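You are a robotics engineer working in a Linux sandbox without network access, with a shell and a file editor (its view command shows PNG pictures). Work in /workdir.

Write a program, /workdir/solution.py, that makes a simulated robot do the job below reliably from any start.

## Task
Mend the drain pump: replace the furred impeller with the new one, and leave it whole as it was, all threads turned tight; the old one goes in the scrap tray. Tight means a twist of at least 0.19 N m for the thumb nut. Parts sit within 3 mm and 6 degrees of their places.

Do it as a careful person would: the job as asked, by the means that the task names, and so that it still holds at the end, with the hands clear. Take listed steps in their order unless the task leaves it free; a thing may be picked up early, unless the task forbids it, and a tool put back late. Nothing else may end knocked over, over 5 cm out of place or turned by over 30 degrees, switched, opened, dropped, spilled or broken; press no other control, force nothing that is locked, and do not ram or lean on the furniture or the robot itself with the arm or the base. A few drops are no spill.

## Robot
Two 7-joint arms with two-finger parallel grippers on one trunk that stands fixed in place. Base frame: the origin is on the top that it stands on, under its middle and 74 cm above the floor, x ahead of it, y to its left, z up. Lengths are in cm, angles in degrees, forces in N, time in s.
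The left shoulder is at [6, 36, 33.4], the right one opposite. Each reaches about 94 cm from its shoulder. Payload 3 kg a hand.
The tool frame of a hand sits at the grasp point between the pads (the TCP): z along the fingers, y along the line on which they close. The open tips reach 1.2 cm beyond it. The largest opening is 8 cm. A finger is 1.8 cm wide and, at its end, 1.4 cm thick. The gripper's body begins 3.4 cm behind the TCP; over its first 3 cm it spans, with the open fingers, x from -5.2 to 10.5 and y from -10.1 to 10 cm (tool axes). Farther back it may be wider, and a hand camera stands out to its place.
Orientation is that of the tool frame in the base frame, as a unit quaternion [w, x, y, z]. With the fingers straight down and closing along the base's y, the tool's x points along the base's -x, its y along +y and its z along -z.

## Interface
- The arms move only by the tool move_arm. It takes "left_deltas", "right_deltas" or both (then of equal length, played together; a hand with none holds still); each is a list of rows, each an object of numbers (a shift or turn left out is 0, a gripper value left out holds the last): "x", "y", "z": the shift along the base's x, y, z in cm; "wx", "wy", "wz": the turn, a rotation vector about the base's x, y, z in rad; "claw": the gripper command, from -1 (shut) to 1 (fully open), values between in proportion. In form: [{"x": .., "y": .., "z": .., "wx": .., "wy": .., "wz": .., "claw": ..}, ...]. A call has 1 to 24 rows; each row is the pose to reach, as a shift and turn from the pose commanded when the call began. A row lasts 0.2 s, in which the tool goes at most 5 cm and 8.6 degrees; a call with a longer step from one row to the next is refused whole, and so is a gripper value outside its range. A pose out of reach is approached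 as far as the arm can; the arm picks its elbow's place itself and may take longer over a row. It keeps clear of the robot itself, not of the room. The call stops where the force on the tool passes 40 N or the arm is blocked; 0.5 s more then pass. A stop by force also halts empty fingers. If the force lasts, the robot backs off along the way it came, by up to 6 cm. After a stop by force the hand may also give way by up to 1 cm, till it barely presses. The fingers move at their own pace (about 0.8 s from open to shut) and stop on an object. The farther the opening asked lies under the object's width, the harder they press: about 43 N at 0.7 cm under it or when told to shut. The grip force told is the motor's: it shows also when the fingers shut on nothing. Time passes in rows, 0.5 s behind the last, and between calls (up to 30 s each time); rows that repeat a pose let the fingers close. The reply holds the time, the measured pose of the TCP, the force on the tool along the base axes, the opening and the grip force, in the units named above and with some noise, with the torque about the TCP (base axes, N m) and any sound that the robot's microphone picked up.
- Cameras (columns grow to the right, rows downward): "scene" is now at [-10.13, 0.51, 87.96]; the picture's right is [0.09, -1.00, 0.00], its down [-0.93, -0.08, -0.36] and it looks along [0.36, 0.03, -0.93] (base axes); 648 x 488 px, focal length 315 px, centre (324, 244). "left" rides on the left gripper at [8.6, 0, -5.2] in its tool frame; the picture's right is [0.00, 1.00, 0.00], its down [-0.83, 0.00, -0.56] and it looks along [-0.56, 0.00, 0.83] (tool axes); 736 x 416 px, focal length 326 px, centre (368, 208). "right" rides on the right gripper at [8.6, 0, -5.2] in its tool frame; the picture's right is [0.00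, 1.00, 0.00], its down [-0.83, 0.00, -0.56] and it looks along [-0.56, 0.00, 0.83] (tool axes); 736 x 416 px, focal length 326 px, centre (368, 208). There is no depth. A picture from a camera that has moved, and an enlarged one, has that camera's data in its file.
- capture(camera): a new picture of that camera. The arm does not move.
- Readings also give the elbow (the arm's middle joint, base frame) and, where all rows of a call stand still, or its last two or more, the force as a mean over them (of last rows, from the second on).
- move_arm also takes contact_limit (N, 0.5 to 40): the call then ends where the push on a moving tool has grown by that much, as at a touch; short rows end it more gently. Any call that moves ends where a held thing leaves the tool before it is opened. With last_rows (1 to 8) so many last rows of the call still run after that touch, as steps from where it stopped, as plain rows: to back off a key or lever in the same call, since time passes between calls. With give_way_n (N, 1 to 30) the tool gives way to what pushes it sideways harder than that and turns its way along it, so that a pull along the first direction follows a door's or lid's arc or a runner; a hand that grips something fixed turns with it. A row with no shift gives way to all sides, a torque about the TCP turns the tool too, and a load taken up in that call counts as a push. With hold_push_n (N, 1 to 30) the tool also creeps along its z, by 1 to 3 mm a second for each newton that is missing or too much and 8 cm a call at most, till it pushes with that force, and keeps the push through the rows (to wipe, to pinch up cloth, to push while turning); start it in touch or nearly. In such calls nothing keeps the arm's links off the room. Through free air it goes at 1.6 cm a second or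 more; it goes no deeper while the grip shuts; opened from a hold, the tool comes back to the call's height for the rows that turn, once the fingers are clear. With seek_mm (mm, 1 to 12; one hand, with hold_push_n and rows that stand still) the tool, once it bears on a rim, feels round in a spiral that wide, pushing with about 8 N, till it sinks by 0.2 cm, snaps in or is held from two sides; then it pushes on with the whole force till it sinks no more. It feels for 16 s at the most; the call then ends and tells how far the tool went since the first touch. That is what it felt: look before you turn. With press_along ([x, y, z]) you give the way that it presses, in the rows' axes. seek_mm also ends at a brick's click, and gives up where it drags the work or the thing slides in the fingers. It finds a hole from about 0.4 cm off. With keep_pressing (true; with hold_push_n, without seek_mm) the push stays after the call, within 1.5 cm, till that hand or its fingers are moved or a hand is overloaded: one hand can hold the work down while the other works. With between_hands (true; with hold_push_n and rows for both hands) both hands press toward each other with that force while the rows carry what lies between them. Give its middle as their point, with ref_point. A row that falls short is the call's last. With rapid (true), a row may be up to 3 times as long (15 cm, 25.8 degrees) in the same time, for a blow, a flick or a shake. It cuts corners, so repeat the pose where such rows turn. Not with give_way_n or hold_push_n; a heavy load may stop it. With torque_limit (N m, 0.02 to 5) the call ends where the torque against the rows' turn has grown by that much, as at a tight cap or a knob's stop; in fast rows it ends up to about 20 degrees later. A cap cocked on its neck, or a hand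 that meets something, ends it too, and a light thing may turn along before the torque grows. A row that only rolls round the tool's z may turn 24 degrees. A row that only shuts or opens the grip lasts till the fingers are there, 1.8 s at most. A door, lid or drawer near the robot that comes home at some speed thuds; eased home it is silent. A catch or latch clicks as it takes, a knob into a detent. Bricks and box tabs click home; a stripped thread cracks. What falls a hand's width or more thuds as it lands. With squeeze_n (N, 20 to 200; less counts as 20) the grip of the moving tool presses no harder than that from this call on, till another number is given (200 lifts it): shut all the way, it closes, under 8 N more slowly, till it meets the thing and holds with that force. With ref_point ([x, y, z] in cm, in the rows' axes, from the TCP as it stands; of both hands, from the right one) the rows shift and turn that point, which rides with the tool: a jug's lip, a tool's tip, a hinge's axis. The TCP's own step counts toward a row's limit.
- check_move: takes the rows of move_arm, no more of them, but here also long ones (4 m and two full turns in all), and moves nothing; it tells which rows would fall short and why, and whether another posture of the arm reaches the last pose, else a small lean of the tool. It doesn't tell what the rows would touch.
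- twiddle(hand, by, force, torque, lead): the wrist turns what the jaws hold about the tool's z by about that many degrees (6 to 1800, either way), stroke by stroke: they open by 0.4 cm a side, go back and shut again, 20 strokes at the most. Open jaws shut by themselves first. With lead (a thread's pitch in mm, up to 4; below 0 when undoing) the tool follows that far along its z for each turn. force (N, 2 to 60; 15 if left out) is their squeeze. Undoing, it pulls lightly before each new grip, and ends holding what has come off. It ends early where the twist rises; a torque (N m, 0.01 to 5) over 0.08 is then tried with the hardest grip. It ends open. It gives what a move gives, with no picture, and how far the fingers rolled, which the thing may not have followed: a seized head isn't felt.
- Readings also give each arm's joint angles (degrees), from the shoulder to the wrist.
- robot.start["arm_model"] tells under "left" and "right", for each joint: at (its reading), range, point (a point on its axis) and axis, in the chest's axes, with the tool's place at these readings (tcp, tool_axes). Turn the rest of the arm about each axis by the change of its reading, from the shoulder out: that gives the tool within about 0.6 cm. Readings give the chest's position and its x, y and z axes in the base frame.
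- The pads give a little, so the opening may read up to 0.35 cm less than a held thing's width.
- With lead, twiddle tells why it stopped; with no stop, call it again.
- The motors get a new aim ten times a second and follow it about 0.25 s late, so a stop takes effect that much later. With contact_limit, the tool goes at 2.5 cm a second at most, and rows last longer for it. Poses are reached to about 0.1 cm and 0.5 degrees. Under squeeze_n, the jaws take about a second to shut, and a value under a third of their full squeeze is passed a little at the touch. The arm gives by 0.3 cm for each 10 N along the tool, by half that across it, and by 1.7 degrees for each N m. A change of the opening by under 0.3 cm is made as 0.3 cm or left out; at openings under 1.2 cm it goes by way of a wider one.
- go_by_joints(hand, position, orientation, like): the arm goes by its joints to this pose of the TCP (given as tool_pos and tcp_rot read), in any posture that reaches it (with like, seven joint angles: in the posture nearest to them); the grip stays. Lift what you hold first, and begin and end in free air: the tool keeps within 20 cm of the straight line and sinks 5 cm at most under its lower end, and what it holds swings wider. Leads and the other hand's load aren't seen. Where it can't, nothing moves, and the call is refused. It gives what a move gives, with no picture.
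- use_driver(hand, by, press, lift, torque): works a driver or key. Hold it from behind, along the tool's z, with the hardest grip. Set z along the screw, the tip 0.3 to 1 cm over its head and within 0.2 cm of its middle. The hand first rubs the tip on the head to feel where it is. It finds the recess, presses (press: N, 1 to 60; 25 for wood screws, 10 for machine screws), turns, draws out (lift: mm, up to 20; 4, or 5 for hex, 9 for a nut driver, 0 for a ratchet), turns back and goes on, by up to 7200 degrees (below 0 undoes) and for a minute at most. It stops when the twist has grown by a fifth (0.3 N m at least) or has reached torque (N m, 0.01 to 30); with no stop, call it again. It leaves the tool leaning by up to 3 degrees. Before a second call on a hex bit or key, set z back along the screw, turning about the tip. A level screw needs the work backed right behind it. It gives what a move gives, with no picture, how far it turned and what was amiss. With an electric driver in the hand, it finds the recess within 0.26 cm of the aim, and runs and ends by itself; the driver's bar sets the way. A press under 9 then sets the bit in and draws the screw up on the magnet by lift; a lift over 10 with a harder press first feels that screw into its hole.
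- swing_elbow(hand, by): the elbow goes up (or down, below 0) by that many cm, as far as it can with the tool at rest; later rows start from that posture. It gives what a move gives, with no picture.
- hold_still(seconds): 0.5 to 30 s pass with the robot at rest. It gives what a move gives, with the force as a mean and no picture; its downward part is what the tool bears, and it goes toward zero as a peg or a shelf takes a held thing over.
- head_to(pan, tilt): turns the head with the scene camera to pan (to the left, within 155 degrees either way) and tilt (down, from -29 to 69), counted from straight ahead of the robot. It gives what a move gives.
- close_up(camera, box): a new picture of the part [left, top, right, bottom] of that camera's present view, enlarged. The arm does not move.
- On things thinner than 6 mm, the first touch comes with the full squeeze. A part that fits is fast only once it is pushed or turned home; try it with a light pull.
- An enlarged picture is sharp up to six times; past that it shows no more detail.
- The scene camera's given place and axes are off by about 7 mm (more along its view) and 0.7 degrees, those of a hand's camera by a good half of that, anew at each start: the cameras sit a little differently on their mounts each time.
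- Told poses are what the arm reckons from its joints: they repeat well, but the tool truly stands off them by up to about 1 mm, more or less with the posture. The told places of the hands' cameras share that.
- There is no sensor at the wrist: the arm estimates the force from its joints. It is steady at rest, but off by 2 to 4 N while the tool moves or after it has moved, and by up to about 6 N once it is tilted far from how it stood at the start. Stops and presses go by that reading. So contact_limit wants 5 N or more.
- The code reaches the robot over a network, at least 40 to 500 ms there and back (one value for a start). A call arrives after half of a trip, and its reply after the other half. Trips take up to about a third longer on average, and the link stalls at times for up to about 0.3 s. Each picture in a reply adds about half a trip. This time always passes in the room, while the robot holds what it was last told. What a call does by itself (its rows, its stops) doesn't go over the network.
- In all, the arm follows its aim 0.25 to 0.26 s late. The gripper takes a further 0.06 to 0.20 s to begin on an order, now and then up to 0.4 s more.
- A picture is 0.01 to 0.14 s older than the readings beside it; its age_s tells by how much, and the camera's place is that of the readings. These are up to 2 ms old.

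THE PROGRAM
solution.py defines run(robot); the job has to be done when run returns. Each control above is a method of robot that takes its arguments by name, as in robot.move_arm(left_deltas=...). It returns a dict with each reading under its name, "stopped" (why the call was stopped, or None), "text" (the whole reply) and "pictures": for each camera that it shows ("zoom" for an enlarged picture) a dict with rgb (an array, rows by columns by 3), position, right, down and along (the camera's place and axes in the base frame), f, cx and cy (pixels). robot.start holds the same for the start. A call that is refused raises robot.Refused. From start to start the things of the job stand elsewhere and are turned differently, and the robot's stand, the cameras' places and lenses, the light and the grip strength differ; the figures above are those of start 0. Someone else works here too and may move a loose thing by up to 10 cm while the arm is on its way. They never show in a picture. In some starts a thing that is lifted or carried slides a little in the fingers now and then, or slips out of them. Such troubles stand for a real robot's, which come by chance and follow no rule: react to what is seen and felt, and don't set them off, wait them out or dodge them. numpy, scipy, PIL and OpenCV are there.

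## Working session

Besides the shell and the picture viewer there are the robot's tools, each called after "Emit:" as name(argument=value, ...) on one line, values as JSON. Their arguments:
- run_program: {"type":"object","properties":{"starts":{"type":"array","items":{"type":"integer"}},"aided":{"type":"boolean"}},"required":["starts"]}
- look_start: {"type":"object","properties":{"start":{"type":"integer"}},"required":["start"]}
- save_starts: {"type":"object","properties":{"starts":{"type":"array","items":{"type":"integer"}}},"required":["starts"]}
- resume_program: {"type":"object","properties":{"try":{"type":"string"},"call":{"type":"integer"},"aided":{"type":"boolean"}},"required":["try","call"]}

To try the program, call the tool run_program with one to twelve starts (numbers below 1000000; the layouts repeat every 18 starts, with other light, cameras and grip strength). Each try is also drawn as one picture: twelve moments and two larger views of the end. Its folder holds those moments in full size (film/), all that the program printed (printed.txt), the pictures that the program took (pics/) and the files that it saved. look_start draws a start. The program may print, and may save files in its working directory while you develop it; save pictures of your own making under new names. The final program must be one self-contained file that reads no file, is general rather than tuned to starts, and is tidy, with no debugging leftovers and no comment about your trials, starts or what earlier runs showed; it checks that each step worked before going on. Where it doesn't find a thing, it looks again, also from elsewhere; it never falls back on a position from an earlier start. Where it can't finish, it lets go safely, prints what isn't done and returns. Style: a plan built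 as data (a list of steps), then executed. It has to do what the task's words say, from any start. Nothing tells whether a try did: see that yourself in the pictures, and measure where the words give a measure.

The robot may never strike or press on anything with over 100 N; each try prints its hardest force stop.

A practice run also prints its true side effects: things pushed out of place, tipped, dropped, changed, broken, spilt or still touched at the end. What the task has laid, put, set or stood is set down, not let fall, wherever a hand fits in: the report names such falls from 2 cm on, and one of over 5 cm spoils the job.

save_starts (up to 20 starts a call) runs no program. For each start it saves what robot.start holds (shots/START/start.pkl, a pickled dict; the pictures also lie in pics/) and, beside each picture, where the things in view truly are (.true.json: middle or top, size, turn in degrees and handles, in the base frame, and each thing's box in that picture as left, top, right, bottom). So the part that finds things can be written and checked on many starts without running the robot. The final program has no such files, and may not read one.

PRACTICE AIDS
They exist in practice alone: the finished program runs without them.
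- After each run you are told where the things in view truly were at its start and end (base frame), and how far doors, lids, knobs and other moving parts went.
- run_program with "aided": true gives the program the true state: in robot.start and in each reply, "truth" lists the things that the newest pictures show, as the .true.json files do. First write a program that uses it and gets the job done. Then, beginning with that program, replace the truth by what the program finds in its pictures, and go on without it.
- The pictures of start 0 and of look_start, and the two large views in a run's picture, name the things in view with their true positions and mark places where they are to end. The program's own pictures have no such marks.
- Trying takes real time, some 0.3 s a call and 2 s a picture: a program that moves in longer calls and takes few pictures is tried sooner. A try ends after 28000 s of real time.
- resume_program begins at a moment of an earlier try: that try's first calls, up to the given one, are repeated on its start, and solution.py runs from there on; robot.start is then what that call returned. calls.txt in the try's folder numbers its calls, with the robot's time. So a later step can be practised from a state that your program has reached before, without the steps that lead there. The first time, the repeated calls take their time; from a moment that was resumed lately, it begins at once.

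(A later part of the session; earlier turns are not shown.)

```bash
cd /workdir && cat my/p/e_bench.py
```

```text
# ---------------------------------------------------------------- the bench: what stands where, and where an arm can go

HOVER, CEILING, ELBOW_ROOM = 6.0, 46.0, 10.0
BACK_OF_BENCH = [Block((45, 150), (-200, 200), (0, 150))]


def leaning_cost(tools, most=80):
    """The cost of each tool pose for not pointing straight down: infinite where it leans too far or to a side."""
    lean = 180 - tilt_of(tools)
    return np.where((lean > most) | (np.abs(tools[:, 2, 1]) > 0.36), np.inf, lean / 5)


def shunning(tools, failed):
    """The extra cost of tool poses for being like one that has failed."""
    length, angle = apart(tools, failed)
    return np.where((length < 1.5) & (angle < 6), np.inf, 10 * np.exp(-length / 4 - angle / 25))


class Bench:
    def __init__(self, robot):
        self.arms = [Arm(robot, side) for side in ("left", "right")]
        self.pump, self.tray, self.leaflet = make_pump(), make_tray(), make_leaflet()
        self.parts = [make_nut("left nut", STUD_Y), make_nut("right nut", -STUD_Y), make_plate(), make_housing(),
                      make_impeller("furred impeller", "tan"), make_impeller("new impeller", "blue")]
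        self.things = {thing.name: thing for thing in (self.pump, self.tray, self.leaflet, *self.parts)}
        self.worker, self.overviews = None, []

    def bodies(self, *skip):
        """The bodies of all that has been found, without these things and what they carry."""
        return [(POST + BASES, np.eye(4))] + [thing.body for thing in self.things.values()
                                       if not thing.lost and thing not in skip and thing.carrier not in skip]

    def other(self, arm):
        return self.arms[1 - self.arms.index(arm)]

    def carried_by(self, carrier):
        return [part for part in self.parts if part.carrier is carrier]

    # ---- going places

    def effort(self, arm, tools, opening, skip=(), margin=0.2, wary=True):
        """How awkward each tool pose is for an arm: infinite where it is out of reach or too near to something,
        and if wary, also where the arm has failed before."""
        balls, radii, span = arm.posture(tools, opening)
        swing = np.abs(arm.angles(tools)[0] - arm.easy_yaw(tools[:, :3, 3]))
        cost = (32 - span).clip(0) ** 2 / 10 + (span - 62).clip(0) ** 2 / 8 + (swing / 100) ** 2
        cost[(span < 20) | (span > 70.5) | (swing > WRIST_SWING) | (room_below(tools, opening) < 0)] = np.inf
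        cost += sum(shunning(tools, refused) for refused in arm.refused if wary)
        arms = [(BASES, np.eye(4)), *(self.other(arm).bodies if arm is self.worker else ())]
        things = self.bodies(*skip)[1:] + [(BACK_OF_BENCH, self.pump.T)]
        for bodies, sizes, wished, weight in ((things, radii, 3.5, 1), ([(POST, np.eye(4))], radii.clip(0, 4.5), 8, 1 / 6),
                                              (arms, radii.clip(0, 4.5), 7, 1)):
            open_ = np.isfinite(cost)
            gaps = (distance(bodies, balls[open_]) - sizes).min(1, initial=FAR)
            cost[open_] += np.where(gaps < margin, np.inf, weight * (wished - gaps).clip(0) ** 2)
        return cost

    def add_effort(self, cost, weight, arm, tools, *details):
        """The costs with the weighted effort of the tool poses added; it is worked out only where they are finite."""
        cost, open_ = cost.copy(), np.isfinite(cost)
        if open_.any():
            cost[open_] += weight * self.effort(arm, tools[open_], *details)
        return cost

    def effort_to_work(self, arm, tools, part, carrier):
        """The effort of coming down on each tool pose to take or leave a part there; on the pump, only upright."""
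        on_pump = carrier is self.pump
        cost, skip = leaning_cost(tools, 4 if on_pump else 80), (part, self.pump) if on_pump else (part,)
        if on_pump and isinstance(part, Nut):
            low, high = self.free_swing(arm, part)
            cost += np.abs(arm.angles(tools)[0] - (low + high) / 2) / 3 + (2000 / (high - low) if high > low else np.inf)
        for rise, weight in ((0, 1), (HOVER / 2, 0.1), (HOVER, 0.1)):
            cost = self.add_effort(cost, weight, arm, raised(tools, rise), part.grip.opening, skip)
        return cost

    def free_swing(self, arm, nut):
        """The ends of the longest run of yaws through which a hand has room to turn on a nut's stud."""
        seat = self.pump.T @ nut.seats[0]
        yaws = arm.easy_yaw(seat[:3, 3]) + np.arange(-150, 151, 5)
        tools = np.array([nut.tool(yaw, seat) for yaw in yaws])
        free = np.isfinite(self.effort(arm, tools, nut.grip.opening, (nut, self.pump), margin=1.0))
        runs = [list(run) for is_free, run in itertools.groupby(range(len(yaws)), free.__getitem__) if is_free]
        longest = max(runs, key=len, default=[0])
        return yaws[longest[0]], yaws[longest[-1]]

    def first_barred(self, arm, poses):
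        """The index of the first pose that the arm can't follow with its elbow off the back of the bench; their number if none."""
        now, *gaps = distance([(BACK_OF_BENCH, self.pump.T)], arm.elbow_along(poses)).min(1)
        return min([arm.first_short(poses)] + [k for k, gap in enumerate(gaps) if gap < min(ELBOW_ROOM, now - 0.1)])

    def clear_ways(self, arm, lead_in, goal, opening):
        """Ways on from a lead-in to a pose in free air that keep the hand and its load off all things, the lowest first."""
        start, load = [arm.aim, *lead_in][-1], self.carried_by(arm)
        for floor, swing in itertools.product(np.arange(min(start[2, 3], goal[2, 3]), CEILING + 3, 3), (False, True)):
            first, last = (raised(T, max(0, min(floor, CEILING) - T[2, 3])) for T in (start, goal))
            across = arm.crossing(first, last, swing)
            tools = np.array(lead_in + across)
            if (np.isfinite(self.effort(arm, tools, opening, load, margin=1.2, wary=False)).all()
                    and all(distance(self.bodies(part), apply_all(tools @ part.offset, part.hull)).min() > 1.8 for part in load)):
                yield lead_in + stretch(start, first) + across + stretch(last, goal)

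    def travel(self, arm, goal, opening=None, onward=()):
        """Go to a pose, if need be by first stepping out from the trunk, where there is a way and the arm can go onward.
        An empty hand opens as asked on the way."""
        for lead_in in ([], stretch(arm.aim, pose((12, 0, 0)) @ arm.aim)):
            for way in itertools.islice(self.clear_ways(arm, lead_in, goal, max(arm.width, opening or 0)), 6):
                whole = [*way, *onward]
                barred = self.first_barred(arm, whole)
                if barred == len(whole):
                    arm.move(way, opening)
                    return True
                if barred >= len(way) - 2:
                    return False
        return False

    def go_over_easiest(self, arm, tools, cost, opening=None, rise=HOVER):
        """Go to rise above the cheapest tool pose that the arm can come down on from there; gives its index, or None."""
        arm.raise_elbow()
        for _ in range(40):
            best = cost.argmin()
            if not np.isfinite(cost[best]):
                return None
            over = raised(tools[best], rise)
            if self.travel(arm, over, opening, stretch(over, tools[best], 2)):
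                return best
            arm.refused.append(tools[best])
            cost = cost + shunning(tools, tools[best])
        return None

    def overview_pose(self, arm, turn):
        return pose((30, 20 * arm.sign, CEILING), pointing_down(-turn * arm.sign, 18))

    def park(self, arm):
        """Swing an arm out to its own side, or else back to where it overlooked the bench."""
        asides = [arm.shoulder * (1, 1, 0) + rot("z", turn * arm.sign) @ (44, 0, 38) for turn in (60, 90)]
        places = [pose(aside, pointing_down(arm.easy_yaw(aside))) for aside in asides] + [self.overview_pose(arm, 90)]
        arm.raise_elbow()
        if not any(self.travel(arm, place) for place in places):
            raise Trouble(f"the {arm.side} arm can't get out of the way")

    def put_to_work(self, arm):
        if arm is not self.worker:
            self.park(self.other(arm))
            self.worker = arm
        if not arm.calibrated:
            self.calibrate(arm)

    # ---- looking

    def view_of(self, arm, point, away, wish):
        """A picture with this point in its middle, taken from so far away and as near to the wished yaw as is easy."""
        turns = [(yaw, pitch) for yaw in range(0, 360, 15) for pitch in (0, 15, 30)]
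        tools = np.array([pose(point, pointing_down(*turn)) @ pose(-apply(CAMERA_MOUNT, (0, 0, away))) for turn in turns])
        yaws, pitches = np.array(turns).T
        cost = self.effort(arm, tools, WIDE, margin=2) + np.abs(wrapped(yaws - wish)) / 6 + pitches / 10
        cost += 20 * np.array([hidden(self.bodies()[:1], (T @ CAMERA_MOUNT)[:3, 3], np.array([point]))[0] for T in tools])
        cost[tools[:, 2, 3] > CEILING] = np.inf
        return None if self.go_over_easiest(arm, tools, cost, WIDE, rise=0) is None else arm.look()

    def survey(self):
        """Find the leaflet, the pump, the tray and the new impeller from above; look from more sides while one is missing."""
        wanted = {self.leaflet: 1.5, self.pump: 1.0, self.tray: 1.5, self.things["new impeller"]: 0.7}
        arms = sorted(self.arms, key=lambda arm: arm.sign * arm.T[1, 3])
        for arm in arms:
            inward = pose((30, 20 * arm.sign, max(arm.T[2, 3], 35)), arm.T[:3, :3])
            arm.move(stretch(arm.aim, inward), WIDE)
        for turns in ((45, 135, 90), (180, -45, 0)):
            for arm, turn in itertools.product(arms, turns):
                arm.move(arm.crossing(arm.aim, self.overview_pose(arm, turn)))
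                self.overviews.append(arm.look())
            for thing in wanted:
                thing.lost = True
            for thing, step in wanted.items():
                T, score = sweep(thing, self.overviews, self.bodies(), (40, 0, 0), 54, step)
                if score > 0.8:
                    thing.stand(T)
            if not any(thing.lost for thing in wanted):
                break
        for thing in wanted:
            if thing.lost and thing is not self.leaflet:
                raise Trouble(f"the {thing.name} is nowhere to be seen")
        if self.pump.T[:2, 0] @ self.pump.T[:2, 3] < 0:
            self.pump.stand(self.pump.T @ upright(yaw=180))
        for part in self.parts[:-1]:
            part.stand(self.pump.T @ part.seats[0], self.pump)

    def calibrate(self, arm):
        """Learn how the arm's camera sits on the hand, and where the pump is, from its finger pads and three views."""
        pump, easy = self.pump, arm.easy_yaw(self.pump.T[:3, 3])
        middle = apply(pump.T, (0, 0, 8))
        views = [self.view_of(arm, middle, away, easy + turn) for away, turn in ((30, 0), (21, -75), (21, 75))]
        views = [view for view in views if view]
        if len(views) < 2:
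            raise Trouble(f"the {arm.side} hand can't look at the pump")

        def pad_terms(fix):
            return [(view, pad_edges(arm.width), lambda x, view=view: (view.mount @ fix @ nudge(x[:6]), view.tool), [])
                    for view in views]

        def pump_terms(fix, T):
            pieces = [(pump.shapes, np.eye(4))] + [(part.shapes, part.offset) for part in self.carried_by(pump)]
            return [(view, shapes, lambda x, view=view, offset=offset: (view.mount @ fix @ nudge(x[:6]), T @ upright(*x[6:]) @ offset),
                     [(other, T @ place) for other, place in pieces if other is not shapes] + self.bodies(pump))
                    for view in views for shapes, offset in pieces]

        x, _ = best_fit(pad_terms(np.eye(4)), (0.3, 0.3, 0.5, 0.01, 0.01, 0.01), 40, 0.9)
        fix, guesses = nudge(x[:6]), [upright(*pump.T[:2, 3], 0, yaw_of(pump.T))]
        for view in views:
            view.cam = view.mount @ fix
        if not any(other.calibrated for other in self.arms):
            rough, _ = sweep(pump, views, self.bodies(pump), guesses[0][:3, 3], 3, 0.5)
            guesses = [rough, rough @ upright(yaw=180)]
        spread = (0.15, 0.1, 0.15, 0.5, 0.5, 0.5, 0.3, 0.3, 0.05, 1.5)
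        fits = [(*best_fit(pad_terms(fix) + pump_terms(fix, T), spread, 4, 0.7), T) for T in guesses]
        x, support, T = max(fits, key=lambda found: found[1])
        if support < SEEN:
            raise Trouble(f"the {arm.side} camera's pictures don't match the pump")
        arm.fix, arm.calibrated = fix @ nudge(x[:6]), True
        pump.stand(T @ upright(*x[6:]))

    def refresh_pump(self, view):
        others = self.bodies(self.pump) + [part.body for part in self.carried_by(self.pump)]
        T, support = fit_body([view], *self.pump.body, others, (0.08, 0.08, 0.005, 0.01, 0.01, 0.1))
        if support > SEEN:
            self.pump.stand(T)

    def fit_part(self, view, part, start):
        """The pose near start at which a picture shows a part that is at rest, and the share of its outline found."""
        across, along = part.play if part.carrier is self.pump else (0.2, 0.01)
        spread = (across, across, along, 0.1, 0.1, 4) if part.level else (0.1, 0.1, 0.1, 2, 2, 2)
        return fit_body([view], part.shapes, start, self.bodies(part), spread, tries=6)

    def see_on_pump(self, view, part):
        """Whether the picture shows the part on the pump, about where it is believed to be; notes its exact pose."""
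        self.refresh_pump(view)
        T, support = self.fit_part(view, part, part.T)
        if support > SEEN:
            part.stand(T, self.pump)
        return support > SEEN

    def see_loose(self, view, thing, reach=14):
        """Whether the picture shows a loose thing within reach of where it was last; notes its pose."""
        last, step = thing.T, max(0.3, reach / 70) if thing in self.parts else 0.8
        T, score = sweep(thing, [view], self.bodies(thing, thing.carrier or thing), last[:3, 3], reach, step)
        seen = score > 0.35
        if thing in self.parts:
            yaws = range(0, thing.symmetry, 15) if thing.symmetry < 90 else [0]
            starts = [last] + [T @ upright(yaw=yaw) for yaw in yaws if seen and thing.level]
            T, support = max((self.fit_part(view, thing, start) for start in starts), key=lambda found: found[1])
            seen = support > SEEN
        if seen:
            turns = round(wrapped(yaw_of(last) - yaw_of(T)) / thing.symmetry)
            thing.stand(T @ upright(yaw=turns * thing.symmetry), thing.carrier)
        return seen

    def best_lie(self, views, part, starts, dismissed, spread=(0.4, 0.4, 0.4, 8, 8, 8)):
        """Fit a part from each start, away from its twin and from dismissed places.
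        Gives the best credit, for outline, colour, being in sight and resting on something, and that pose."""
        others, colours = self.bodies(part), [view.likeness(part.colour) for view in views]
        taken = dismissed + [other.centre for other in self.parts if other is not part and other.radius == part.radius]

        def tried(start):
            T, support = fit_body(views, part.shapes, start, others, spread)
            hull, centre = apply(T, part.hull), apply(T, part.hull.mean(0))
            inner = centre + 0.7 * (hull - centre)
            pixels = [view.project(inner[view.shows(inner, others)]).astype(int) for view in views]
            shown = np.concatenate([colour[uv[:, 1], uv[:, 0]] for colour, uv in zip(colours, pixels)])
            if len(shown) < len(inner) / 2 or any(np.linalg.norm(centre - place) < 1.5 for place in taken):
                return 0.0, T
            gap = min(hull[:, 2].min(), distance(others, np.vstack([hull, T[:3, 3]])).min())
            doubts = (1 - len(shown) / len(views) / len(inner)) / 4, (0.7 - shown.mean()) / 2, max(-gap - 0.1, gap - 0.7)
            return support - np.clip(doubts, 0, 0.25).sum(), T
        return max(map(tried, starts), key=lambda pair: pair[0])

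    def see_fallen(self, views, part, T, reach, dismissed):
        """How well, and in which pose, pictures from several sides best show the part lying within reach of T."""
        supports, cover = self.bodies(part, self.leaflet)[1:], self.bodies(self.pump, self.tray, part)
        middle = apply(T, part.hull.mean(0)) * (1, 1, 0)
        credit, T = self.best_lie(views, part, [T, *(raised(self.pump.T @ part.seats[0], by) for by in (0, 0.8))], dismissed)
        for least, most in ((0, 20), (40, 180)):
            if credit < 0.85:
                starts = scan(part, views, orientations(part, least, most), middle, supports, cover, reach)
                credit, T = self.best_lie(views, part, [T, *starts[:20]], dismissed)
        half = pose((0, 0, part.hull[:, 2].max() / 2))
        spun = [T @ upright(yaw=spin) for spin in range(0, part.symmetry, 20)]
        flat = [upright(*(T @ half)[:2, 3], 0, yaw_of(T)) @ half @ pose(turn=rot("x", flip)) @ inverse(half) for flip in (0, 180)]
        credit, T = self.best_lie(views, part, flat, dismissed, (0.4, 0.4, 0.02, 0.1, 0.1, 8))
        return max((credit + 0.04, T), self.best_lie(views, part, spun, dismissed), key=lambda pair: pair[0])

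    def note_lie(self, part, T):
        """Note that a part has been found at this pose: on its place on the pump, in the tray or loose."""
        off_seat = (inverse(self.pump.T) @ T)[:3, 3] - part.seats[0, :3, 3]
        in_tray = np.abs(apply(inverse(self.tray.T) @ T, part.hull.mean(0)))
        carrier, floor = (self.tray, TRAY_FLOOR) if np.all(in_tray < (5.9, 4.4, 3)) else (None, 0)
        if tilt_of(T) < 4 and np.hypot(*off_seat[:2]) < 0.3 and -0.3 < off_seat[2] < 1.2:
            part.stand(upright(*T[:3, 3], yaw_of(T)), self.pump)
        elif tilt_of(T) < 5 and T[2, 3] < floor + 0.25:
            part.stand(upright(*T[:2, 3], floor, yaw_of(T)), carrier)
        else:
            part.stand(T, carrier)

    def views_of(self, point, away):
        """Pictures of a point from up to three sides, taken one by one."""
        for turn in (0, 115, -115):
            view = self.view_of(self.worker, point, away, self.worker.easy_yaw(point) + turn)
            if view:
                yield view

    def search(self, thing):
        """Look for a loose thing from several sides, first at its last place and then around it; look closely at a find."""
        last, dismissed = thing.T, []
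        for shift in ((0, 0, 0), *circle(20, 0, 6), *circle(40, 0, 10)):
            guess, views = pose(shift) @ last, []
            for view in self.views_of(np.r_[guess[:2, 3], 3], 29):
                if not thing.lost and self.see_loose(view, thing, reach=40):
                    return
                views.append(view)
            for _ in range(2 if thing in self.parts and len(views) > 1 else 0):
                credit, T = self.see_fallen(views, thing, guess, 15, dismissed)
                if credit < 0.5:
                    break
                centre = apply(T, thing.hull.mean(0))
                close = list(self.views_of(centre, 15 + thing.radius))
                credit, T = self.see_fallen(close if len(close) > 1 else close + views, thing, T, 3, dismissed)
                if credit > 0.65:
                    self.note_lie(thing, T)
                    return
                dismissed.append(centre)
        raise Trouble(f"the {thing.name} can't be found")

    def bareness(self, views, places, radius):
        """For each place, the share of the bench within this radius that the pictures show bare; below 0 if they show something."""
        points = (places[:, None] + np.vstack([circle(radius, 0, 16), circle(radius / 2, 0, 8), [(0, 0, 0)]])).reshape(-1, 3)
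        grey, seen = np.zeros(len(points)), np.zeros(len(points))
        for view in views:
            shown = view.shows(points, self.bodies())
            u, v = view.project(points[shown]).astype(int).T
            grey[shown] += view.likeness("grey")[v, u] > 0.2
            seen += shown
        grey, seen = grey.reshape(len(places), -1), seen.reshape(len(places), -1)
        return np.where((2 * grey < seen).sum(1) > 1, -1, (seen > 0).mean(1))

    def free_spots(self, part):
        """Upright poses on the bare bench around the pump, places by yaws, and the room that the part has in each."""
        offsets = np.arange(-36, 37, 3)
        places = self.pump.T[:3, 3] * (1, 1, 0) + lattice(offsets, offsets, [0])
        places = places[self.bareness(self.overviews, places, part.radius + 3) > 0.5]
        spots = np.array([upright(*place, yaw) for place in places for yaw in range(0, 360, 30)]).reshape(-1, 12, 4, 4)
        footprint = np.unique(np.c_[part.hull[:, :2].round(), np.ones(len(part.hull))], axis=0)
        return spots, distance(self.bodies(part), apply_all(spots, footprint)).min(2)
```

```bash
cd /workdir && cat my/p/f_job.py
```

```text
# ---------------------------------------------------------------- handling the parts

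FULL_SQUEEZE, NUT_SQUEEZE = 200, 40
BEARING_TWIST, TIGHT_TWIST, PRESS_HOME, PRESS_FIT = 0.29, 0.24, 30, 1.0
LEAST_STROKE, MOST_TURNING, TRIAL_LIFT = 39, 2 * 360 * THREAD_LENGTH / THREAD_PITCH, 0.33
REGRIPS, SHOVE = 6, 9


def missing(part, complaint):
    """The trouble of a part that isn't where it was believed to be; it will be searched for."""
    part.lost = True
    return Trouble(f"the {part.name} {complaint}")


def grasp_costs(part):
    """How poor each grasp of the part's present grip is: infinite where the hand would run into the part itself."""
    grip = part.grip
    tools, cost = part.T @ grip.grasps, np.linspace(0, 12, len(grip.grasps)) + 15 * part.grips.index(grip)
    open_ = np.flatnonzero(np.isfinite(leaning_cost(tools)) & (room_below(tools, grip.opening) > 0))
    for rise, opening in ((0, grip.width + 0.3), (0.6, grip.opening), (1.2, grip.opening), (2, grip.opening), (3, grip.opening)):
        middles, radii = hand_balls(opening)
        open_ = open_[(distance([part.body], apply_all(raised(tools[open_], rise), middles)) - radii).min(1) > -0.05]
    cost[np.setdiff1d(range(len(cost)), open_)] = np.inf
    if not part.level:
        rests = np.array([most_upright(part, grasp) for grasp in grip.grasps[open_]]).reshape(-1, 4, 4)
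        cost[open_] += tilt_of(rests) / 2 + 8 * apply_all(rests, part.hull)[..., 2].min(1)
    return cost


class Job(Bench):
    """The steps of the job. Each can be taken up again at whatever point it was broken off."""

    def in_hand(self, part):
        return part.carrier in self.arms

    def check_jaws(self, part):
        if abs(self.worker.width - part.grip.width) > 0.3:
            raise Trouble(f"the jaws don't hold the {part.name}")

    def check_hold(self, view, part):
        """Make sure that the part is still in the hand, and note how it sits there and whether it has slid."""
        self.check_jaws(part)
        across = unit(np.cross((0, 1, 0), apply(part.offset, part.hull.mean(0)) - CAMERA_MOUNT[:3, 3]))

        def shifted(x):
            return nudge(np.r_[x[0] * across + (0, x[1], 0), x[2:]]) @ part.offset
        term = (view, part.shapes, lambda x: (view.cam, view.tool @ shifted(x)), [])
        x, support = best_fit([term], (0.05, 0.03, 0.2, 0.5, 8), 8, 0.82)
        if support > 0.65 and abs(x[0]) < 0.06 and abs(x[3]) < 1.5:
            part.offset = shifted(x)
            return
        part.askew = True
        term = (view, part.shapes, lambda x: (view.cam, view.tool @ nudge(x) @ part.offset), [])
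        x, support = best_fit([term], (0.25, 0.03, 0.7, 0.5, 8, 2), 100, 0.85)
        if support > SEEN:
            part.offset = nudge(x) @ part.offset

    # ---- taking

    def go_over(self, part, goals=None, carrier=None):
        """Bring an open hand over a part, if possible for a grasp that can leave it at one of the goals.
        Gives the grasp, or None."""
        options = []
        for grip in part.grips[:1] if part.carrier is self.pump or goals is not None else part.grips:
            part.grip, grasps = grip, grip.grasps
            own = grasp_costs(part)
            for arm in self.arms:
                cost = own + 25 * (arm is not self.worker)
                open_ = np.isfinite(cost)
                cost[open_] += self.effort_to_work(arm, part.T @ grasps[open_], part, part.carrier)
                open_ = np.isfinite(cost)
                if goals is not None:
                    there = (goals[:, None] @ grasps[open_]).reshape(-1, 4, 4)
                    cost[open_] += self.effort_to_work(arm, there, part, carrier).reshape(len(goals), -1).min(0)
                if np.isfinite(cost).any():
                    options.append((arm, grip, cost))
        for arm, grip, cost in sorted(options, key=lambda option: option[2].min()):
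            part.grip = grip
            self.put_to_work(arm)
            best = self.go_over_easiest(arm, part.T @ grip.grasps, cost, grip.opening)
            if best is not None:
                return grip.grasps[best]
        return None if goals is None else self.go_over(part)

    def shoves(self, arm, part):
        """Pushes with one finger of the open hand that give a part more room: their first and last tool poses, and their costs."""
        hull, lengths = apply(part.T, part.hull), np.arange(1, SHOVE + 1)
        hands = np.array([T @ pose((0, side * (WIDE / 2 + 0.7), 0)) for side in (-1, 1)
                          for T in from_above(max(0, hull[:, 2].min()) + 1.4, pitches=range(-75, 76, 15))])
        starts, ways, gains = [], [], []
        for way in circle(1, 0, 16):
            moved = hull + (0, 0, 0.65) + lengths[:, None, None] * way
            gaps = distance(self.bodies(part), moved).min(1)
            room = gaps.clip(0, 8) + distance(self.bodies()[:1], moved).min(1).clip(0, 15)
            side = np.cross(way, (0, 0, 1))
            along, across = ((hull - part.centre) @ axis for axis in (way, side))
            for off in (0, 0.6 * across.min(), 0.6 * across.max()):
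                behind = part.centre * (1, 1, 0) + off * side + (along[np.abs(across - off) < 1.8].min() - 1.6) * way
                starts.append(pose(behind) @ hands)
                ways.append(way)
                gains.append(np.where(np.minimum.accumulate(gaps) > 0, room + lengths / 2 - 2 * (off != 0), -np.inf))
        starts, ways, gains = np.vstack(starts), np.repeat(ways, len(hands), axis=0), np.repeat(gains, len(hands), axis=0)

        def pushed(length):
            ends = starts.copy()
            ends[:, :3, 3] += np.reshape(length, (-1, 1)) * ways
            return ends
        cost, totals = np.where(np.isfinite(gains[:, 2]), leaning_cost(starts), np.inf), np.full(gains.shape, np.inf)
        for rise in (0, HOVER / 2, HOVER):
            cost = self.add_effort(cost, 0.1, arm, raised(starts, rise), WIDE)
        for length in lengths[2::2]:
            cost = self.add_effort(cost, 0.1, arm, pushed(length), WIDE, [part])
            totals[:, length - 1] = cost - 5 * gains[:, length - 1]
        return starts, pushed(lengths[totals.argmin(1)]), totals.min(1)

    def shove(self, part):
        """Push a part that no hand can close on, and find it again."""
        for arm in sorted(self.arms, key=lambda arm: arm is not self.worker):
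            starts, ends, cost = self.shoves(arm, part)
            if np.isfinite(cost).any():
                self.put_to_work(arm)
                best = self.go_over_easiest(arm, starts, cost, WIDE)
                if best is not None:
                    arm.refused.append(starts[best])
                    if not arm.come_down(starts[best]):
                        arm.feel_to(ends[best], limit=10)
                    arm.feel_to(starts[best], raised(starts[best], HOVER), limit=15)
                    part.lost = True
                    self.search(part)
                    return
        raise missing(part, "is out of the hands' reach")

    def hover_over(self, part, goals, carrier):
        """Bring an open hand over the part where it truly is; gives the grasp."""
        for _ in range(6):
            grasp, arm = self.go_over(part, goals if part.level else None, carrier), self.worker
            if part.carrier is self.pump:
                if grasp is None:
                    raise Trouble(f"no hand can get at the {part.name}")
                if not self.see_on_pump(arm.look(), part):
                    raise missing(part, "isn't seen on the pump")
            elif grasp is None:
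                self.shove(part)
            elif not self.see_loose(arm.look(), part):
                self.search(part)
            if grasp is not None and is_near(raised(part.T @ grasp, HOVER), arm.aim, 0.7, 6):
                return grasp
        raise missing(part, "isn't where it was seen")

    def seize(self, part, goals=None, carrier=None):
        grasp, arm = self.hover_over(part, goals, carrier), self.worker
        if arm.come_down(part.T @ grasp):
            if not is_near(arm.T, part.T @ grasp, 0.3, 3):
                arm.refused.append(part.T @ grasp)
                raise missing(part, "has something in the fingers' way")
            arm.move([raised(arm.T, 0.15)])
        T, support = self.fit_part(arm.look(), part, part.T)
        if support < SEEN or not is_near(T, part.T, 0.25, 6):
            raise missing(part, "isn't between the fingers")
        part.stand(T, part.carrier)
        arm.jaws(SHUT, squeeze_n=FULL_SQUEEZE)
        self.check_jaws(part)

    def lift(self, part):
        """Lift the part that the jaws have closed on, which has centred it between them."""
        arm = self.worker
        held, clear = inverse(arm.aim) @ part.T, raised(arm.aim, HOVER)
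        held[1, 3] = 0
        if arm.feel_to(raised(arm.aim, 2.5), limit=part.pull):
            raise missing(part, "doesn't come free")
        part.carrier, part.offset, part.askew = arm, held, not part.level or part.grip is not part.grips[0]
        arm.move(stretch(arm.aim, clear, 1.5))
        self.check_jaws(part)

    def pick_up(self, part, goals=None, carrier=None):
        if not self.in_hand(part):
            self.seize(part, goals, carrier)
            self.lift(part)

    # ---- leaving

    def bring_over(self, part, places, carrier, extra=0.0):
        """Hold the part over the easiest of these poses on a carrier (None: the bench), having looked at both.
        Gives the tool pose at which it would be there, or None if this hold can't take it to any."""
        arm, extra = self.worker, extra + np.zeros(len(places))

        def tools():
            return (carrier.T if carrier else np.eye(4)) @ places @ inverse(part.offset)

        for _ in range(6):
            if part.askew and carrier is self.pump:
                return None
            cost, open_ = extra.copy(), np.isfinite(extra)
            cost[open_] += self.effort_to_work(arm, tools()[open_], part, carrier)
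            best = self.go_over_easiest(arm, tools(), cost)
            if best is None:
                return None
            view = arm.look()
            self.check_hold(view, part)
            if carrier is self.pump:
                self.refresh_pump(view)
                ready = not part.askew
            elif carrier is self.tray:
                ready = self.see_loose(view, self.tray)
                if not ready:
                    self.search(self.tray)
            else:
                ready = self.bareness([view], places[[best], :3, 3] * (1, 1, 0), part.radius + 1)[0] >= 0
                if not ready:
                    extra[apart(places, places[best])[0] < 2 * part.radius + 1] = np.inf
            if ready and is_near(raised(tools()[best], HOVER), arm.aim, 1.0 if carrier else 2.5, 6):
                return tools()[best]
        raise Trouble(f"the {part.name} can't be brought over its place")

    def lower(self, part, tool, carrier, early=0.0):
        """Lower the held part till it touches, which should be with the tool at this pose or so much higher."""
        arm = self.worker
        arm.come_down(tool, min(1.0 if part.askew else 0.45, room_below(tool, part.grip.opening)) - early, limit=6)
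        self.check_jaws(part)
        if arm.T[2, 3] - tool[2, 3] > early + (0.25 if carrier is self.pump else 1.5):
            part.askew = True
            raise Trouble(f"the {part.name} catches on the way down")

    def let_go(self, part, T, carrier):
        """Open the jaws, draw back, and see how the part has come to rest; on the pump, that has to be on its seat."""
        arm = self.worker
        part.stand(T, carrier)
        arm.jaws(part.grip.opening)
        back = arm.aim @ pose((0, 0, 0 if part.level else -3))
        arm.move(stretch(arm.aim, back, 1.5) + stretch(back, raised(back, HOVER), 1.5))
        if carrier is self.pump:
            if not (self.see_on_pump(arm.look(), part) and is_near(part.seats, part.offset, 0.22, 4).any()):
                raise missing(part, "doesn't sit in its place")
        elif not (part.level and self.see_loose(arm.look(), part, reach=2)):
            part.lost = True
            self.search(part)

    def put(self, part, tool, carrier):
        self.lower(part, tool, carrier)
        self.let_go(part, tool @ part.offset, carrier)

    def set_aside(self, part, goals=None, carrier=None):
        """Leave the held part on the bench near the pump, where a hand that can take it on to the goals reaches it."""
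        spots, room = self.free_spots(part)
        cost = np.where(room < 3, np.inf, apart(spots, self.pump.T)[0] / 4 + (6 - room).clip(0))
        rest = most_upright(part, inverse(part.offset))
        if tilt_of(rest) > 0:
            cost += 3 * (12 - room).clip(0)
        elif goals is not None:
            grasps = part.grips[0].grasps
            onward = {arm: self.effort_to_work(arm, (goals[:, None] @ grasps).reshape(-1, 4, 4), part, carrier) for arm in self.arms}
            arm = min(onward, key=lambda arm: onward[arm].min() + 10 * (arm is not self.worker))
            again = spots.reshape(-1, 4, 4) @ grasps[onward[arm].argmin() % len(grasps)]
            cost += self.effort_to_work(arm, again, part, None).reshape(cost.shape).min(1, keepdims=True).clip(0, 200)
        tool = self.bring_over(part, spots.reshape(-1, 4, 4) @ rest, None, cost.ravel())
        if tool is None:
            raise Trouble(f"there is no room to put the {part.name} down")
        self.put(part, tool, None)

    def carry(self, part, places, carrier):
        """Bring the part over one of these poses on a carrier, changing the hold on the bench if need be."""
        for _ in range(REGRIPS):
            self.pick_up(part, carrier.T @ places, carrier)
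            tool = self.bring_over(part, places, carrier)
            if tool is not None:
                return tool
            self.set_aside(part, carrier.T @ places, carrier)
        raise Trouble(f"no hold takes the {part.name} to the {carrier.name}")

    # ---- turning nuts

    def stroke_ends(self, nut):
        """The free swing, shortened to what the robot can follow from the tool's present yaw."""
        arm, ends = self.worker, []
        for end in self.free_swing(arm, nut):
            poses = rolling(arm.aim, end - arm.yaw, step=13)
            reached = self.first_barred(arm, poses)
            ends.append(end if reached == len(poses) else arm.yaw + (end - arm.yaw) * max(0, reached - 1) / len(poses))
        if ends[1] - ends[0] < LEAST_STROKE:
            arm.refused.append(arm.aim)
            raise Trouble(f"the hand has no room to turn the {nut.name}")
        return ends

    def turn_nut(self, nut, to_yaw, **options):
        """One stroke, with the hand following the thread. Gives True where a limit among the options ended it."""
        arm, from_yaw, out = self.worker, self.worker.yaw, nut.thread_left

        def out_at(yaw):
            return np.clip(out + THREAD_PITCH * (yaw - from_yaw) / 360, 0, THREAD_LENGTH)
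        stopped = arm.move(rolling(arm.aim, to_yaw - from_yaw, out_at(to_yaw) - out), **options)
        nut.offset = raised(nut.seats[0], out_at(arm.yaw))
        return stopped

    def regrip(self, nut, at_yaw):
        arm = self.worker
        arm.jaws(nut.grip.opening)
        over = raised(nut.tool(arm.yaw), 0.3)
        arm.move([over, *rolling(over, at_yaw - arm.yaw), nut.tool(at_yaw)])
        arm.jaws(SHUT, squeeze_n=NUT_SQUEEZE)
        self.check_jaws(nut)

    def is_threaded(self):
        """Try the nut in the jaws with a light pull; one that is free stays lifted."""
        arm, height = self.worker, self.worker.T[2, 3]
        rest = raised(arm.aim, height - arm.aim[2, 3])
        arm.move([raised(rest, TRIAL_LIFT)] * 2)
        threaded = arm.T[2, 3] - height < 0.4 * TRIAL_LIFT
        if threaded:
            arm.move([rest])
        return threaded

    def holds_twist(self, nut):
        """Turn on in small steps till the twist reads high, and measure it by what goes when the jaws open."""
        arm = self.worker
        for _ in range(LEAST_STROKE // 3):
            arm.move(rolling(arm.aim, -3) * 2)
            if arm.twist > BEARING_TWIST:
                break
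        twist = arm.twist
        arm.move([arm.aim] * 3, nut.grip.opening)
        return twist - arm.twist > TIGHT_TWIST

    def screw_off(self, nut):
        """Turn the nut in the jaws up its stud till it is free."""
        low, high = self.stroke_ends(nut)
        for _ in range(math.ceil(MOST_TURNING / (high - low))):
            self.turn_nut(nut, high)
            if nut.thread_left > THREAD_LENGTH - THREAD_PITCH and not self.is_threaded():
                return
            self.regrip(nut, low)
        raise Trouble(f"the {nut.name} doesn't come off")

    def catch_thread(self, nut, low, high):
        """Turn the nut on the stud's tip under a light push till it holds."""
        arm = self.worker
        for _ in range(1 + math.ceil(720 / (high - low))):
            arm.move([raised(arm.aim, -0.12)], squeeze_n=NUT_SQUEEZE)
            arm.move(rolling(arm.aim, low - arm.yaw), torque_limit=BEARING_TWIST)
            if self.is_threaded():
                return
            arm.feel_to(raised(arm.aim, -TRIAL_LIFT), step=0.05)
            self.regrip(nut, high)
        raise missing(nut, "doesn't catch its thread")

    def screw_down(self, nut):
        """Turn the nut in the jaws down its stud till it is tight."""
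        arm, (low, high) = self.worker, self.stroke_ends(nut)
        self.catch_thread(nut, low, high)
        for _ in range(6 + math.ceil(MOST_TURNING / (high - low))):
            if arm.yaw - low < LEAST_STROKE:
                self.regrip(nut, high)
            from_yaw = arm.yaw
            bears = self.turn_nut(nut, low, torque_limit=BEARING_TWIST)
            if nut.thread_left < 0.01 or bears and (nut.thread_left < 0.12 or from_yaw - arm.yaw < 30):
                self.regrip(nut, max(arm.yaw, low + LEAST_STROKE))
                if self.holds_twist(nut):
                    return
                self.regrip(nut, high)
        raise Trouble(f"the {nut.name} doesn't come tight")

    # ---- the steps

    def get_ready(self):
        if not self.carried_by(self.pump):
            self.survey()
        tools = self.pump.T @ np.array([pose((0, 0, NUT_SEAT), pointing_down(yaw)) for yaw in range(0, 360, 15)])
        self.put_to_work(min(self.arms, key=lambda arm: self.effort(arm, tools, 4, [self.pump]).clip(0, 30).mean()))

    def take_off(self, part):
        """Take a part off the pump and leave it standing on the bench."""
        for _ in range(REGRIPS):
            self.pick_up(part)
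            self.set_aside(part)
            if part.level:
                return
        raise Trouble(f"the {part.name} doesn't stay standing")

    def unscrew(self, nut):
        if nut.carrier is self.pump:
            self.seize(nut)
            self.screw_off(nut)
            self.lift(nut)
        self.take_off(nut)

    def look_at(self, thing):
        self.search(thing)

    def scrap(self, part):
        if part.carrier is self.tray and self.go_over(part) is None:
            return
        places = itertools.product((-2.4, 0, 2.4), (-0.9, 0, 0.9), [TRAY_FLOOR], range(0, 360, 30))
        self.put(part, self.carry(part, np.array([upright(*place) for place in places]), self.tray), self.tray)
        if part.carrier is not self.tray:
            raise Trouble(f"the {part.name} isn't in the tray")

    def press_on(self, part):
        tool = self.carry(part, part.seats, self.pump)
        arm, goal = self.worker, tool @ part.offset
        self.lower(part, tool, self.pump, early=PRESS_FIT)
        arm.press(PRESS_HOME)
        self.let_go(part, raised(goal, max(0, arm.T[2, 3] - tool[2, 3])), self.pump)

    def seat(self, part):
        self.put(part, self.carry(part, part.seats, self.pump), self.pump)

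    def screw_on(self, nut):
        if nut.carrier is self.pump:
            self.seize(nut)
        else:
            self.lower(nut, self.carry(nut, nut.seats, self.pump), self.pump, early=THREAD_LENGTH)
            nut.carrier, nut.offset = self.pump, raised(nut.seats[0], THREAD_LENGTH)
        self.screw_down(nut)
        self.let_go(nut, self.pump.T @ nut.seats[0], self.pump)

    def stand_clear(self):
        self.park(self.worker)

    # ---- when something goes wrong

    def recover(self):
        """Note a part that has left the hand, let go of what isn't being carried, and rise clear."""
        arm = self.worker
        if arm is None:
            return
        for part in self.carried_by(arm):
            if arm.width < part.grip.width - 0.3:
                part.stand(upright(*part.T[:2, 3]))
                part.lost = True
        if not self.carried_by(arm):
            arm.jaws(np.clip(arm.width + 0.6, 3, WIDE))
        arm.feel_to(raised(arm.aim, np.clip(20 - arm.aim[2, 3], 0.5, HOVER)), limit=15)

    def give_up(self):
        """Put down what the hand holds, if need be right where it is, and move away."""
        arm = self.worker
        if arm is None:
            return
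        with contextlib.suppress(Trouble):
            for part in self.carried_by(arm):
                self.set_aside(part)
        with contextlib.suppress(Trouble):
            for part in self.carried_by(arm):
                arm.feel_to(raised(arm.aim, -part.T[2, 3]), step=0.2)
                self.let_go(part, part.T, None)
        with contextlib.suppress(Trouble):
            self.stand_clear()


# ---------------------------------------------------------------- the plan

PLAN = [
    (Job.get_ready,),
    (Job.unscrew, "left nut"),
    (Job.unscrew, "right nut"),
    (Job.take_off, "clamp plate"),
    (Job.take_off, "pump housing"),
    (Job.look_at, "scrap tray"),
    (Job.scrap, "furred impeller"),
    (Job.look_at, "new impeller"),
    (Job.press_on, "new impeller"),
    (Job.seat, "pump housing"),
    (Job.seat, "clamp plate"),
    (Job.screw_on, "left nut"),
    (Job.screw_on, "right nut"),
    (Job.stand_clear,),
]
ATTEMPTS = 7


def title(step):
    return " ".join([step[0].__name__.replace("_", " "), *step[1:]])


def attempt(job, step):
    """Do one step, taking it up again after trouble; gives whether it is done."""
    action, things = step[0], [job.things[name] for name in step[1:]]
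    for arm in job.arms:
        arm.refused.clear()
    for _ in range(ATTEMPTS):
        try:
            for thing in things:
                if thing.lost:
                    job.search(thing)
            action(job, *things)
            return True
        except Trouble as trouble:
            print(f"{title(step)}: {trouble}")
            with contextlib.suppress(Trouble):
                job.recover()
    return False


def run(robot):
    job = Job(robot)
    for done, step in enumerate(PLAN):
        if not attempt(job, step):
            job.give_up()
            print("Not done:", ", ".join(map(title, PLAN[done:])))
            return
    print("The pump is mended.")
```

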